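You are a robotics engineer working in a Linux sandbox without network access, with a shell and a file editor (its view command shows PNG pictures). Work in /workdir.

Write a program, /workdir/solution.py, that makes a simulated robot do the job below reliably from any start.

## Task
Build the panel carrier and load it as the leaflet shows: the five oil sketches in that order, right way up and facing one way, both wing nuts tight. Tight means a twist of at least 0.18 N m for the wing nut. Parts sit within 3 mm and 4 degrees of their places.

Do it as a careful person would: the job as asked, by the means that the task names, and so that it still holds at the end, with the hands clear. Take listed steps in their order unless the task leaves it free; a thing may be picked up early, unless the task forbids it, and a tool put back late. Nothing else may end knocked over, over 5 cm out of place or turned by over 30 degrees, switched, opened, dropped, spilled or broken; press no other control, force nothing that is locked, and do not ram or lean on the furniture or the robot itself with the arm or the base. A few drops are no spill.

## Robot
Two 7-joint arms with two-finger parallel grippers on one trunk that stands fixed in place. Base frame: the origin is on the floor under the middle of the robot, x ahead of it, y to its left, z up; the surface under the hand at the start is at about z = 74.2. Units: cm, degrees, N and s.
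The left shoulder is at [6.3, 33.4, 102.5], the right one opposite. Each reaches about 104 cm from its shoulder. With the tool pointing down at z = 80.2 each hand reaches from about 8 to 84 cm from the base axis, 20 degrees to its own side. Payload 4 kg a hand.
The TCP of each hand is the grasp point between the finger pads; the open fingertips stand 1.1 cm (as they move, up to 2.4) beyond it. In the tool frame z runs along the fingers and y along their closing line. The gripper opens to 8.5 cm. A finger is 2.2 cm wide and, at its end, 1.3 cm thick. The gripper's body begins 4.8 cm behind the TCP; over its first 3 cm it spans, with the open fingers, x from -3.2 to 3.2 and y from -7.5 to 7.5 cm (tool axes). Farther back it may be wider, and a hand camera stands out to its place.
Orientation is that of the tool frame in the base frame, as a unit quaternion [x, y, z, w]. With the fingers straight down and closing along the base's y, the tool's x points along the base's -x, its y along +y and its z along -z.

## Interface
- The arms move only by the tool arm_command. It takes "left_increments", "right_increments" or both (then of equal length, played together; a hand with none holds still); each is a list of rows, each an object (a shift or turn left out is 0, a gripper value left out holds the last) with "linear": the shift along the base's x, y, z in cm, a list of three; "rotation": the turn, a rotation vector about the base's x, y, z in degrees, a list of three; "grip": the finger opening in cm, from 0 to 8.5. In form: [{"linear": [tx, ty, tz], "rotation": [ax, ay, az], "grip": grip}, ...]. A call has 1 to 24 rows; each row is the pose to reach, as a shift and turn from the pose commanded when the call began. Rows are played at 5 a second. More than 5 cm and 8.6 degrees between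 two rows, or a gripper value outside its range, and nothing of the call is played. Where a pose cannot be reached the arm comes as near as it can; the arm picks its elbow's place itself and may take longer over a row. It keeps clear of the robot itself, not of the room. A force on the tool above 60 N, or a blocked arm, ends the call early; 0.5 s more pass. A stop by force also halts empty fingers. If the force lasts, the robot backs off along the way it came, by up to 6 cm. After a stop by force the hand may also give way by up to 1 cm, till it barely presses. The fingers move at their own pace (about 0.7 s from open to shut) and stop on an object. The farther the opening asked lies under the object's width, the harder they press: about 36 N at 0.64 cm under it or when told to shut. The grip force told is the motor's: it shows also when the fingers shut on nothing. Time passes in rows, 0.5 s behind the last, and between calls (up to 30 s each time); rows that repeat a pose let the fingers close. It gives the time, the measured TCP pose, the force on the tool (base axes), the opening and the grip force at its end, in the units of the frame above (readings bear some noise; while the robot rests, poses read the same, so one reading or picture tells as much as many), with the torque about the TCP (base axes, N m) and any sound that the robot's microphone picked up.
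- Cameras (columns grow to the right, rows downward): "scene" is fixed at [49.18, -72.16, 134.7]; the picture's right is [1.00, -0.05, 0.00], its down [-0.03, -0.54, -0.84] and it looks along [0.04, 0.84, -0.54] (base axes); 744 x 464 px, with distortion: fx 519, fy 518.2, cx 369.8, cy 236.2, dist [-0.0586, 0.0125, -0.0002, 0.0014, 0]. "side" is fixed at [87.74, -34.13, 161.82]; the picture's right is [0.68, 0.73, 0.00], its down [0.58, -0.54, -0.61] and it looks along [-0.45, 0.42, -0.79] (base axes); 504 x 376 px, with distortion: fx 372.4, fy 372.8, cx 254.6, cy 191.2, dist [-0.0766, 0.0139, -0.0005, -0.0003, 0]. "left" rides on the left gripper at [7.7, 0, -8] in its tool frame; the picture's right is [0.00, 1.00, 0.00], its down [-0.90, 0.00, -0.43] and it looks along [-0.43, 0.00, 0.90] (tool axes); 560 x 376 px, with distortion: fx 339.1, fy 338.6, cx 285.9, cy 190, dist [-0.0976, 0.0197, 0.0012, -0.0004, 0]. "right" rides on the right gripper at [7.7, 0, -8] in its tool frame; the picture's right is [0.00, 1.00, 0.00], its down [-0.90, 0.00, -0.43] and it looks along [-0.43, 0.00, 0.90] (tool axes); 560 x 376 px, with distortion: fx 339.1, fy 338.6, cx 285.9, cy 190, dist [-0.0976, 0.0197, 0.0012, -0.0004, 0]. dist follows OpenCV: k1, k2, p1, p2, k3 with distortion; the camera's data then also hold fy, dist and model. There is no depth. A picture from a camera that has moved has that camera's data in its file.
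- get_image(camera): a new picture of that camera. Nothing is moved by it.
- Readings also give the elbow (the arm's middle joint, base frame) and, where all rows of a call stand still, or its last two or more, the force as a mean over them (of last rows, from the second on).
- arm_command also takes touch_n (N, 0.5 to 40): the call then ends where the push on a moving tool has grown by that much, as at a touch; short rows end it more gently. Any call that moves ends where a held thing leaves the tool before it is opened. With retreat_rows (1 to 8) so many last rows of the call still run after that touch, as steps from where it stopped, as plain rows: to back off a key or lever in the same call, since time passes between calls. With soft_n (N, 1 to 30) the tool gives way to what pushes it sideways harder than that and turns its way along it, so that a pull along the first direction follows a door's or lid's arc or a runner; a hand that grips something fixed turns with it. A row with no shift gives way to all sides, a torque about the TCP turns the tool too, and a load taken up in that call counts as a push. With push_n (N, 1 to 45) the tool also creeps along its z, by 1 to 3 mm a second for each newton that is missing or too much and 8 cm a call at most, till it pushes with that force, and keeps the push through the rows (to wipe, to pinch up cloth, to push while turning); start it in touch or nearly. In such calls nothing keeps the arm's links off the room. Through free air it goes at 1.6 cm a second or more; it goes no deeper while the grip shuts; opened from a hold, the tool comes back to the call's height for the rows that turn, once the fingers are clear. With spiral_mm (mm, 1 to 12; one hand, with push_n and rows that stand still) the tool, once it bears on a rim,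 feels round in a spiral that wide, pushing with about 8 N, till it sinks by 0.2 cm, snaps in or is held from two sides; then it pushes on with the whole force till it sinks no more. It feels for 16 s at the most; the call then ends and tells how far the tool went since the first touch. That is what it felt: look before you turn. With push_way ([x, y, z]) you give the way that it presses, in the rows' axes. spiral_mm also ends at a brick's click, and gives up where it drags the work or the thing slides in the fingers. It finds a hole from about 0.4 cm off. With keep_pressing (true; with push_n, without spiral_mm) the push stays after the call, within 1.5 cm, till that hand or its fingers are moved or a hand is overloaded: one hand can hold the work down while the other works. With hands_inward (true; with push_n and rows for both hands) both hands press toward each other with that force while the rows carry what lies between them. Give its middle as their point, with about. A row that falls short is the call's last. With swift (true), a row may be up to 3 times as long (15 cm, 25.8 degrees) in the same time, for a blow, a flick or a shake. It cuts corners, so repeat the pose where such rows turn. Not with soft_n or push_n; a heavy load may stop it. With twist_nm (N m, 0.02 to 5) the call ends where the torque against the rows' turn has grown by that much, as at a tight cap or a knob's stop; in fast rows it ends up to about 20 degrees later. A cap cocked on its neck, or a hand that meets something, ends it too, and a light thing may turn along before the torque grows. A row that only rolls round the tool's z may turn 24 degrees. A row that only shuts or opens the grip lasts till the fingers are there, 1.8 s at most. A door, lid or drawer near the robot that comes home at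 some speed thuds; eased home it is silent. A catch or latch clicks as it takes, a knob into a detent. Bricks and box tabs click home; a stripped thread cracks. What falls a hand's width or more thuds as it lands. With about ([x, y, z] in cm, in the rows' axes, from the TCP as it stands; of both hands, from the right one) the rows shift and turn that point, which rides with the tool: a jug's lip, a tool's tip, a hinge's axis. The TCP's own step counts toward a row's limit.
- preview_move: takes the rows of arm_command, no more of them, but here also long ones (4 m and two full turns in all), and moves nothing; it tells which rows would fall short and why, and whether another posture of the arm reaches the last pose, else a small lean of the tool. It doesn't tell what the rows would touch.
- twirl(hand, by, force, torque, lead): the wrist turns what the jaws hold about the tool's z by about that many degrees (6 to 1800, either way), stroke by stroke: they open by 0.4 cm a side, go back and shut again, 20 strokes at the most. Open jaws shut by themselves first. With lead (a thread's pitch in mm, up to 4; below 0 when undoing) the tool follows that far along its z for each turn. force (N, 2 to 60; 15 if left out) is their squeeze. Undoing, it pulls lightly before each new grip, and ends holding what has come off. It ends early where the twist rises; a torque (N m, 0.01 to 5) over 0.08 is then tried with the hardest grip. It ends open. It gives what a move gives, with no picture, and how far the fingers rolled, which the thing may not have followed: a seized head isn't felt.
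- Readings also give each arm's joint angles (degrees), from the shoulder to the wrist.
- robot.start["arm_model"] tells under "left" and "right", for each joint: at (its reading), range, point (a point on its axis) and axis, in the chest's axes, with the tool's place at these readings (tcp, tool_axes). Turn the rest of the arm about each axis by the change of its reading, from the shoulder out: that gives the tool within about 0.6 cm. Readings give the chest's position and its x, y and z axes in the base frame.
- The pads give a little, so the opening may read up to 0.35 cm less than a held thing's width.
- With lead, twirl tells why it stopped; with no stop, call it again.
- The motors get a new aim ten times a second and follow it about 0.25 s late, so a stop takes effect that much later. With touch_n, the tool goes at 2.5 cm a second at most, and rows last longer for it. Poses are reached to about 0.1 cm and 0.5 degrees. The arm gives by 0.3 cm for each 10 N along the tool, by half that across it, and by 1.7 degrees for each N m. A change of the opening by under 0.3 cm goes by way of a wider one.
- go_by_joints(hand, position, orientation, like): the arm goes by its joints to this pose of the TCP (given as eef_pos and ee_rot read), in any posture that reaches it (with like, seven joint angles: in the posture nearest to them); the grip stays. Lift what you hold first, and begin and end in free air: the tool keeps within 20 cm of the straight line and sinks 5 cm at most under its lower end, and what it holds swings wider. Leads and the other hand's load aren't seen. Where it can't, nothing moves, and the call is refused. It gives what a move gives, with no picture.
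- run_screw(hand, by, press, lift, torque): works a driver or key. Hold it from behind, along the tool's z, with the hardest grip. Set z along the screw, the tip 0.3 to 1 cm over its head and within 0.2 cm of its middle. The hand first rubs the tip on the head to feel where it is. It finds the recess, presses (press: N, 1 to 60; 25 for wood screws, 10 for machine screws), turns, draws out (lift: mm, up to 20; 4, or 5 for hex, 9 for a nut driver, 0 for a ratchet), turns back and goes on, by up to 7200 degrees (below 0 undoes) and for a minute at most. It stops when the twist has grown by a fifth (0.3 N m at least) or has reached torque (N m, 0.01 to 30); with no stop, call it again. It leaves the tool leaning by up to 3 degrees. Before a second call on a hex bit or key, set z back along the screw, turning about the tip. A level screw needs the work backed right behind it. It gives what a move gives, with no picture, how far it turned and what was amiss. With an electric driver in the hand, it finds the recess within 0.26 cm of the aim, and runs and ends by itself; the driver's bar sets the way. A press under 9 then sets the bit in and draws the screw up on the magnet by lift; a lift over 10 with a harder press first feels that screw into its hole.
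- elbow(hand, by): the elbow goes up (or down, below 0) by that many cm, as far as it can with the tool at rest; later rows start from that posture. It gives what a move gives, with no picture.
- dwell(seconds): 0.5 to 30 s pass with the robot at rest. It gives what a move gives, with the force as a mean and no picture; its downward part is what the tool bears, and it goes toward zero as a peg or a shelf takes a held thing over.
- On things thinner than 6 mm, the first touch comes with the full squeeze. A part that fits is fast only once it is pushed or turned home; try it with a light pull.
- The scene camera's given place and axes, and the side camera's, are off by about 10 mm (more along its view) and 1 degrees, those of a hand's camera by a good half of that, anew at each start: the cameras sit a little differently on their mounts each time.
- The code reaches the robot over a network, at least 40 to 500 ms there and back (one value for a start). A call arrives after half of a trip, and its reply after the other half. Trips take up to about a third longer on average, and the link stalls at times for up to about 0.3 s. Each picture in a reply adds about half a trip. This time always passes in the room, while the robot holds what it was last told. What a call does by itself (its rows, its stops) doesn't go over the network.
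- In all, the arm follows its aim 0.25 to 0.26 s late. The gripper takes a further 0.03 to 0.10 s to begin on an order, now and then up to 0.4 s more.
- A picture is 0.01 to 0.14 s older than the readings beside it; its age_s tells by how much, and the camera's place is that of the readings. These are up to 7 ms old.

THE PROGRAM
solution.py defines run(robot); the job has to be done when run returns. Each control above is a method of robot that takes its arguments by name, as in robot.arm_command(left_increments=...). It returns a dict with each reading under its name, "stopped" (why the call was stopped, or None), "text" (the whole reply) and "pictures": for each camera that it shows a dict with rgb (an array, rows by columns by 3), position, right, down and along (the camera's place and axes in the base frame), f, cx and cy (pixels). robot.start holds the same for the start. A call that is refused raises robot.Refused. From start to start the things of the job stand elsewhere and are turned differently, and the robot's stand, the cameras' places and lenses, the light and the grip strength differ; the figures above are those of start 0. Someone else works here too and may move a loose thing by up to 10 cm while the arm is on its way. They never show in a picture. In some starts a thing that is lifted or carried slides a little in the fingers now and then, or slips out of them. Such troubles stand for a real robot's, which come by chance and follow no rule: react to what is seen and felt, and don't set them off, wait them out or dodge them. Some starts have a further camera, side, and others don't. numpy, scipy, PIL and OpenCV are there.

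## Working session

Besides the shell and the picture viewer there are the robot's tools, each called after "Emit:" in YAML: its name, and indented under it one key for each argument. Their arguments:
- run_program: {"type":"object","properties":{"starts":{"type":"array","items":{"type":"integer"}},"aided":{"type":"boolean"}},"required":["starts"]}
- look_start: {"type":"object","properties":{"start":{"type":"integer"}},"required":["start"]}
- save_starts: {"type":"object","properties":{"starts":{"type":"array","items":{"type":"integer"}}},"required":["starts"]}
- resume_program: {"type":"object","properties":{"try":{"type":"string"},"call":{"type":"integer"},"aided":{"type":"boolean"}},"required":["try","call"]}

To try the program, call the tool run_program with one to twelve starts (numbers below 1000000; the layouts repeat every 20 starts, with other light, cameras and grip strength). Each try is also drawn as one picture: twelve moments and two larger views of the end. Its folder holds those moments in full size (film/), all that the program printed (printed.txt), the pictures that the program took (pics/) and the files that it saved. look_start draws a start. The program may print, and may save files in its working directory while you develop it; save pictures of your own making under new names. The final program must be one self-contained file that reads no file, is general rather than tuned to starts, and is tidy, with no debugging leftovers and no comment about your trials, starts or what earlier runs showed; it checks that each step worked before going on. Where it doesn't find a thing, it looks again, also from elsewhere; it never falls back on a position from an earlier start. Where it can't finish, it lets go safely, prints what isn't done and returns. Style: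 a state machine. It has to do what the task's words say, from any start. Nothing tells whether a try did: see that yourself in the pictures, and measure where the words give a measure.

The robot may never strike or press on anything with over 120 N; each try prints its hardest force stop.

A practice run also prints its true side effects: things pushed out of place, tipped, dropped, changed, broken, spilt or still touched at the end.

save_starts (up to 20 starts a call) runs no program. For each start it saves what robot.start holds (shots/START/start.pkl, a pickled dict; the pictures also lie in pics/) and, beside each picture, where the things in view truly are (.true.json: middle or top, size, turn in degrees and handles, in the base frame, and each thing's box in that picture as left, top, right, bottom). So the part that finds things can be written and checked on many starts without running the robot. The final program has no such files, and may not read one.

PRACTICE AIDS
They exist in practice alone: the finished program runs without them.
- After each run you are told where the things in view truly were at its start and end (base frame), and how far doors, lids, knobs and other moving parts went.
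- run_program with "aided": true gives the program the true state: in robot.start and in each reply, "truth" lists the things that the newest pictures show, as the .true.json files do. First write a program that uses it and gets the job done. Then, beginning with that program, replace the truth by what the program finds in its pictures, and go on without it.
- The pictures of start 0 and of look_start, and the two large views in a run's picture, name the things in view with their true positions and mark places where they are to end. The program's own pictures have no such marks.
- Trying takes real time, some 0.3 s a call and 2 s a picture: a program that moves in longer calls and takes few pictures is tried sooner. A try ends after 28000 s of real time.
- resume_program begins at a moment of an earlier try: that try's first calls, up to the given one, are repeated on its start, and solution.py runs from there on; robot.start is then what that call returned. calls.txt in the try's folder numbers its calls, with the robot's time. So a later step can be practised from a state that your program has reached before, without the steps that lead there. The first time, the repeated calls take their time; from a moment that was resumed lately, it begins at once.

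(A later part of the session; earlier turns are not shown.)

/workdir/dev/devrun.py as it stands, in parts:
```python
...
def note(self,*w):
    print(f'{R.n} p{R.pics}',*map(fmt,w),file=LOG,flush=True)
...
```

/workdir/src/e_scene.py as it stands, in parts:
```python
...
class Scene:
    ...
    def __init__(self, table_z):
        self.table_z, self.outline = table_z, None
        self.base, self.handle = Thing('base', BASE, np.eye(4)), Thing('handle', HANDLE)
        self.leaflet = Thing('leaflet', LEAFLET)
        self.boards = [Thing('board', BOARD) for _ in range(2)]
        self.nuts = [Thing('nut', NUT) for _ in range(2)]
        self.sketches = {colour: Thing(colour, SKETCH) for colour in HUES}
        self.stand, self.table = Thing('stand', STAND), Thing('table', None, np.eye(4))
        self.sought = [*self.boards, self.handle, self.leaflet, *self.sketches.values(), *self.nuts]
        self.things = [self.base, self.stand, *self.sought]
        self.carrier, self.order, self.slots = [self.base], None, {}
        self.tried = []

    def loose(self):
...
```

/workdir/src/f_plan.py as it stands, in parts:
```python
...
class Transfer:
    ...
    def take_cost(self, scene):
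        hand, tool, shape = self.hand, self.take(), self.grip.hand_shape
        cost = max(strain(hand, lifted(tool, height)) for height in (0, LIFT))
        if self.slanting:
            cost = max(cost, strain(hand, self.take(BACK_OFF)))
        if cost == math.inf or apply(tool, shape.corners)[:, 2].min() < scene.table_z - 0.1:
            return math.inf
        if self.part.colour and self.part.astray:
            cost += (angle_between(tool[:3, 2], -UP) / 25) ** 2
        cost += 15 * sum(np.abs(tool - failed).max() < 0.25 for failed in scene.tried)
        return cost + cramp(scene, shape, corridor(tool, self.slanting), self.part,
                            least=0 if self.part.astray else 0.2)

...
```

```bash
cd /workdir; python - <<'E'
p='/workdir/src/e_scene.py'; s=open(p).read()
s=s.replace("        self.tried = []\n","        self.tried = []  # tool poses of failed grasps and of drags, so that the next attempt is another\n"); open(p,'w').write(s)
p='/workdir/src/f_plan.py'; s=open(p).read()
s=s.replace("np.abs(tool - failed).max() < 0.25 for failed in scene.tried","np.abs(tool - earlier).max() < 0.25 for earlier in scene.tried"); open(p,'w').write(s)
E
sh dev/final.sh; awk 'length>120' solution.py | wc -l; grep -c "note(" solution.py; rm -rf dev/src_v13; cp -r src dev/src_v13; cp solution.py dev/final_v13.py; diff dev/final_v12.py solution.py | grep '^>' | sed -n '60,110p' | cut -c1-130; for i in $(seq 25); do [ $(wc -l < /tmp/tc.txt) -ge 2 ] && break; sleep 2; done; cat /tmp/tc.txt
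```

```text
2507 solution.py
0
0
>         self.scene.tried.append(first)
>         if drag.pinching:
>             hand.move(first, step=0.3, touch_n=3)
>             hand.set_grip(0)
>             hand.shift(0.3 * UP, rest=0)
>             options = {'touch_n': 8}
>         elif hand.move(lifted(first, -0.8), step=0.3, touch_n=3):
>             options = {'push_n': 4 if part.shape is NUT else 8, 'push_way': [0, 0, -1]}
>         else:
>             stopped = hand.play(poses + poses[-1:], **options)
>         if drag.pinching:
>             hand.set_grip(drag.opening)
62 (7, -6, 20) True [-0.12 0.07 0.06 | 0.0 0.0 -0.1] 54.1
```

Emit:
run_program:
  starts: [130,134,138,141,148,157]

```text
start 130: the program ran to its end; ended at 1105 s after 546 calls; force stops 0; side effects: none; picture: runs/069_start130/film.png
truly, at the start (base frame, cm): carrier base middle [48.2, -17.0, 81.3], turned -42.0 degrees; grooved end board middle [44.2, 0.4, 79.6], turned 116.0 degrees; grooved end board middle [46.5, 14.5, 79.6], turned -82.0 degrees; purple oil sketch middle [46.6, -41.1, 79.8], turned -93.0 degrees; blue oil sketch middle [57.8, -41.6, 79.8], turned -93.0 degrees; green oil sketch middle [41.0, -40.8, 79.8], turned -93.0 degrees; yellow oil sketch middle [63.4, -41.8, 79.8], turned -93.0 degrees; red oil sketch middle [52.2, -41.3, 79.8], turned -93.0 degrees; carrying handle middle [62.2, 23.4, 76.7], turned -75.0 degrees; wing nut middle [59.7, 0.4, 75.3], turned -39.0 degrees; wing nut middle [63.6, -22.2, 75.3], turned 131.0 degrees; slotted drying stand middle [52.2, -41.3, 75.4], turned -93.0 degrees; leaflet middle [81.0, -1.9, 87.5], turned -83.0 degrees
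truly, at the end (base frame, cm): carrier base middle [48.3, -17.0, 81.3], turned -42.0 degrees; grooved end board middle [42.3, -11.4, 80.9], turned 138.0 degrees; grooved end board middle [54.4, -22.5, 80.9], turned -42.0 degrees; purple oil sketch middle [51.0, -14.0, 81.0], turned -43.0 degrees; blue oil sketch middle [49.7, -15.4, 81.0], turned -43.0 degrees; green oil sketch middle [48.3, -16.9, 81.0], turned -43.0 degrees; yellow oil sketch middle [47.1, -18.4, 81.0], turned -42.0 degrees; red oil sketch middle [45.7, -19.9, 81.0], turned -42.0 degrees; carrying handle middle [48.3, -16.9, 88.9], turned -42.0 degrees; wing nut middle [41.9, -11.2, 88.7], turned 13.0 degrees; wing nut middle [54.6, -22.7, 88.7], turned -108.0 degrees; slotted drying stand middle [52.2, -41.3, 75.4], turned -93.0 degrees
The carrier is built and loaded, both nuts tight.

start 134: the program ran to its end; ended at 1204 s after 520 calls; force stops 0; side effects: none; picture: runs/069_start134/film.png
truly, at the start (base frame, cm): carrier base middle [32.5, -2.0, 81.3], turned 91.0 degrees; grooved end board middle [25.6, 14.0, 79.6], turned 93.0 degrees; grooved end board middle [41.9, 14.3, 79.6], turned -112.0 degrees; purple oil sketch middle [30.2, -30.6, 79.8], turned -81.0 degrees; blue oil sketch middle [41.3, -28.8, 79.8], turned -81.0 degrees; green oil sketch middle [24.7, -31.5, 79.8], turned -81.0 degrees; yellow oil sketch middle [46.8, -27.9, 79.8], turned -81.0 degrees; red oil sketch middle [35.7, -29.7, 79.8], turned -81.0 degrees; carrying handle middle [51.4, 18.0, 76.7], turned 94.0 degrees; wing nut middle [44.7, 3.2, 75.3], turned -65.0 degrees; wing nut middle [51.7, -2.4, 75.3], turned -169.0 degrees; slotted drying stand middle [35.7, -29.7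, 75.4], turned -81.0 degrees; leaflet middle [69.8, -7.2, 87.5], turned -103.0 degrees
truly, at the end (base frame, cm): carrier base middle [32.8, -2.0, 81.3], turned 90.0 degrees; grooved end board middle [32.9, 6.2, 80.9], turned 90.0 degrees; grooved end board middle [32.9, -10.2, 80.9], turned -90.0 degrees; purple oil sketch middle [36.9, -2.0, 81.0], turned -90.0 degrees; blue oil sketch middle [34.9, -1.9, 81.0], turned -90.0 degrees; green oil sketch middle [32.9, -1.9, 81.0], turned -90.0 degrees; yellow oil sketch middle [30.9, -1.9, 81.0], turned -90.0 degrees; red oil sketch middle [28.9, -1.9, 81.0], turned -90.0 degrees; carrying handle middle [32.9, -2.1, 88.9], turned 90.0 degrees; wing nut middle [32.8, -10.6, 88.7], turned -10.0 degrees; wing nut middle [32.8, 6.6, 88.7], turned -170.0 degrees; slotted drying stand middle [35.6, -29.7, 75.4], turned -81.0 degrees
The carrier is built and loaded, both nuts tight.

start 138: the program ran to its end; ended at 1099 s after 523 calls; force stops 0; side effects: none; picture: runs/069_start138/film.png
truly, at the start (base frame, cm): carrier base middle [46.6, 9.3, 81.3], turned -85.0 degrees; grooved end board middle [44.6, 29.1, 79.6], turned 87.0 degrees; grooved end board middle [48.9, 35.5, 79.6], turned -72.0 degrees; purple oil sketch middle [48.5, -19.7, 79.8], turned -76.0 degrees; blue oil sketch middle [59.4, -17.0, 79.8], turned -76.0 degrees; green oil sketch middle [43.1, -21.1, 79.8], turned -76.0 degrees; yellow oil sketch middle [64.8, -15.7, 79.8], turned -76.0 degrees; red oil sketch middle [54.0, -18.4, 79.8], turned -76.0 degrees; carrying handle middle [65.2, 29.2, 76.7], turned 96.0 degrees; wing nut middle [59.7, 5.9, 75.3], turned 9.0 degrees; wing nut middle [67.2, -2.0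, 75.3], turned 81.0 degrees; slotted drying stand middle [54.0, -18.4, 75.4], turned -76.0 degrees; leaflet middle [84.8, 13.2, 87.5], turned -96.0 degrees
truly, at the end (base frame, cm): carrier base middle [46.5, 9.4, 81.3], turned -86.0 degrees; grooved end board middle [46.0, 17.5, 80.9], turned 94.0 degrees; grooved end board middle [47.2, 1.2, 80.9], turned -86.0 degrees; purple oil sketch middle [50.6, 9.6, 81.0], turned -86.0 degrees; blue oil sketch middle [48.6, 9.6, 81.0], turned -86.0 degrees; green oil sketch middle [46.6, 9.3, 81.0], turned -86.0 degrees; yellow oil sketch middle [44.7, 9.2, 81.0], turned -86.0 degrees; red oil sketch middle [42.7, 9.1, 81.0], turned -86.0 degrees; carrying handle middle [46.6, 9.3, 88.9], turned 94.0 degrees; wing nut middle [45.9, 17.9, 88.7], turned 37.0 degrees; wing nut middle [47.2, 0.8, 88.7], turned 98.0 degrees
The carrier is built and loaded, both nuts tight.

start 141: the program ran to its end; ended at 1113 s after 520 calls; force stops 0; side effects: none; picture: runs/069_start141/film.png
truly, at the start (base frame, cm): carrier base middle [45.4, -1.4, 81.3], turned -64.0 degrees; grooved end board middle [36.0, 27.0, 79.6], turned 64.0 degrees; grooved end board middle [36.7, 36.2, 79.6], turned -109.0 degrees; purple oil sketch middle [44.6, -23.6, 79.8], turned -99.0 degrees; blue oil sketch middle [55.7, -25.4, 79.8], turned -99.0 degrees; green oil sketch middle [39.1, -22.8, 79.8], turned -99.0 degrees; yellow oil sketch middle [61.2, -26.2, 79.8], turned -99.0 degrees; red oil sketch middle [50.2, -24.5, 79.8], turned -99.0 degrees; carrying handle middle [52.5, 31.5, 76.7], turned -90.0 degrees; wing nut middle [62.2, 14.0, 75.3], turned -51.0 degrees; wing nut middle [61.5, -13.1, 75.3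], turned -37.0 degrees; slotted drying stand middle [50.2, -24.5, 75.4], turned -99.0 degrees; leaflet middle [81.7, 0.9, 87.5], turned -79.0 degrees
truly, at the end (base frame, cm): carrier base middle [45.9, -1.2, 81.3], turned -66.0 degrees; grooved end board middle [42.6, 6.3, 80.9], turned 114.0 degrees; grooved end board middle [49.2, -8.6, 80.9], turned -66.0 degrees; purple oil sketch middle [49.6, 0.6, 81.0], turned -66.0 degrees; blue oil sketch middle [47.7, -0.3, 81.0], turned -66.0 degrees; green oil sketch middle [45.9, -1.1, 81.0], turned -66.0 degrees; yellow oil sketch middle [44.1, -1.9, 81.0], turned -66.0 degrees; red oil sketch middle [42.3, -2.8, 81.0], turned -66.0 degrees; carrying handle middle [45.9, -1.2, 88.9], turned -66.0 degrees; wing nut middle [49.4, -9.0, 88.7], turned 8.0 degrees; wing nut middle [42.3, 6.7, 88.7], turned 109.0 degrees
The carrier is built and loaded, both nuts tight.

start 148: the program ran to its end; ended at 1076 s after 520 calls; force stops 0; side effects: none; picture: runs/069_start148/film.png
truly, at the start (base frame, cm): carrier base middle [48.1, -9.5, 81.3], turned -87.0 degrees; grooved end board middle [44.4, 10.6, 79.6], turned 88.0 degrees; grooved end board middle [44.8, 26.5, 79.6], turned -71.0 degrees; purple oil sketch middle [46.9, -31.7, 79.8], turned -78.0 degrees; blue oil sketch middle [57.8, -29.3, 79.8], turned -78.0 degrees; green oil sketch middle [41.4, -32.9, 79.8], turned -78.0 degrees; yellow oil sketch middle [63.3, -28.2, 79.8], turned -78.0 degrees; red oil sketch middle [52.4, -30.5, 79.8], turned -78.0 degrees; carrying handle middle [58.6, 8.4, 76.7], turned 89.0 degrees; wing nut middle [63.7, -0.1, 75.3], turned -137.0 degrees; wing nut middle [61.2, -11.0, 75.3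], turned 117.0 degrees; slotted drying stand middle [52.4, -30.5, 75.4], turned -78.0 degrees; leaflet middle [85.0, -7.9, 87.5], turned -98.0 degrees
truly, at the end (base frame, cm): carrier base middle [47.9, -9.5, 81.3], turned -87.0 degrees; grooved end board middle [48.2, -17.7, 80.9], turned -87.0 degrees; grooved end board middle [47.4, -1.3, 80.9], turned 92.0 degrees; purple oil sketch middle [43.8, -9.6, 81.0], turned 92.0 degrees; blue oil sketch middle [45.8, -9.5, 81.0], turned 92.0 degrees; green oil sketch middle [47.8, -9.4, 81.0], turned 92.0 degrees; yellow oil sketch middle [49.7, -9.4, 81.0], turned 92.0 degrees; red oil sketch middle [51.7, -9.3, 81.0], turned 92.0 degrees; carrying handle middle [47.8, -9.5, 88.9], turned 92.0 degrees; wing nut middle [47.5, -0.9, 88.7], turned -152.0 degrees; wing nut middle [48.3, -18.1, 88.7], turned -92.0 degrees
The carrier is built and loaded, both nuts tight.

start 157: the program ran to its end; ended at 1233 s after 566 calls; force stops 0; side effects: none; picture: runs/069_start157/film.png
truly, at the start (base frame, cm): carrier base middle [53.4, -3.6, 81.3], turned -64.0 degrees; grooved end board middle [50.1, 18.3, 79.6], turned 102.0 degrees; grooved end board middle [51.0, 27.4, 79.6], turned -100.0 degrees; purple oil sketch middle [60.5, -33.2, 79.8], turned -73.0 degrees; blue oil sketch middle [71.2, -29.9, 79.8], turned -73.0 degrees; green oil sketch middle [55.1, -34.9, 79.8], turned -73.0 degrees; yellow oil sketch middle [76.5, -28.2, 79.8], turned -73.0 degrees; red oil sketch middle [65.8, -31.6, 79.8], turned -73.0 degrees; carrying handle middle [67.1, 25.6, 76.7], turned 108.0 degrees; wing nut middle [69.6, 10.1, 75.3], turned -41.0 degrees; wing nut middle [72.9, -8.2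, 75.3], turned 103.0 degrees
truly, at the end (base frame, cm): carrier base middle [53.1, -3.6, 81.3], turned -65.0 degrees; grooved end board middle [49.6, 3.8, 80.9], turned 114.0 degrees; grooved end board middle [56.4, -11.1, 80.9], turned -65.0 degrees; purple oil sketch middle [49.4, -5.2, 81.0], turned 115.0 degrees; blue oil sketch middle [51.2, -4.5, 81.0], turned 115.0 degrees; green oil sketch middle [53.0, -3.7, 81.0], turned 115.0 degrees; yellow oil sketch middle [54.8, -2.8, 81.0], turned 115.0 degrees; red oil sketch middle [56.6, -1.9, 81.0], turned 115.0 degrees; carrying handle middle [53.0, -3.6, 88.9], turned 115.0 degrees; wing nut middle [49.5, 4.2, 88.7], turned 30.0 degrees; wing nut middle [56.7, -11.4, 88.7], turned 91.0 degrees
The carrier is built and loaded, both nuts tight.
```

```bash
cd /workdir; cmp solution.py runs/069_start157/solution.py && echo "solution.py is the file that was just run"; grep -n -E "open\(|pickle|truth|devrun|note\(" solution.py | wc -l
```

```text
solution.py is the file that was just run
0
```

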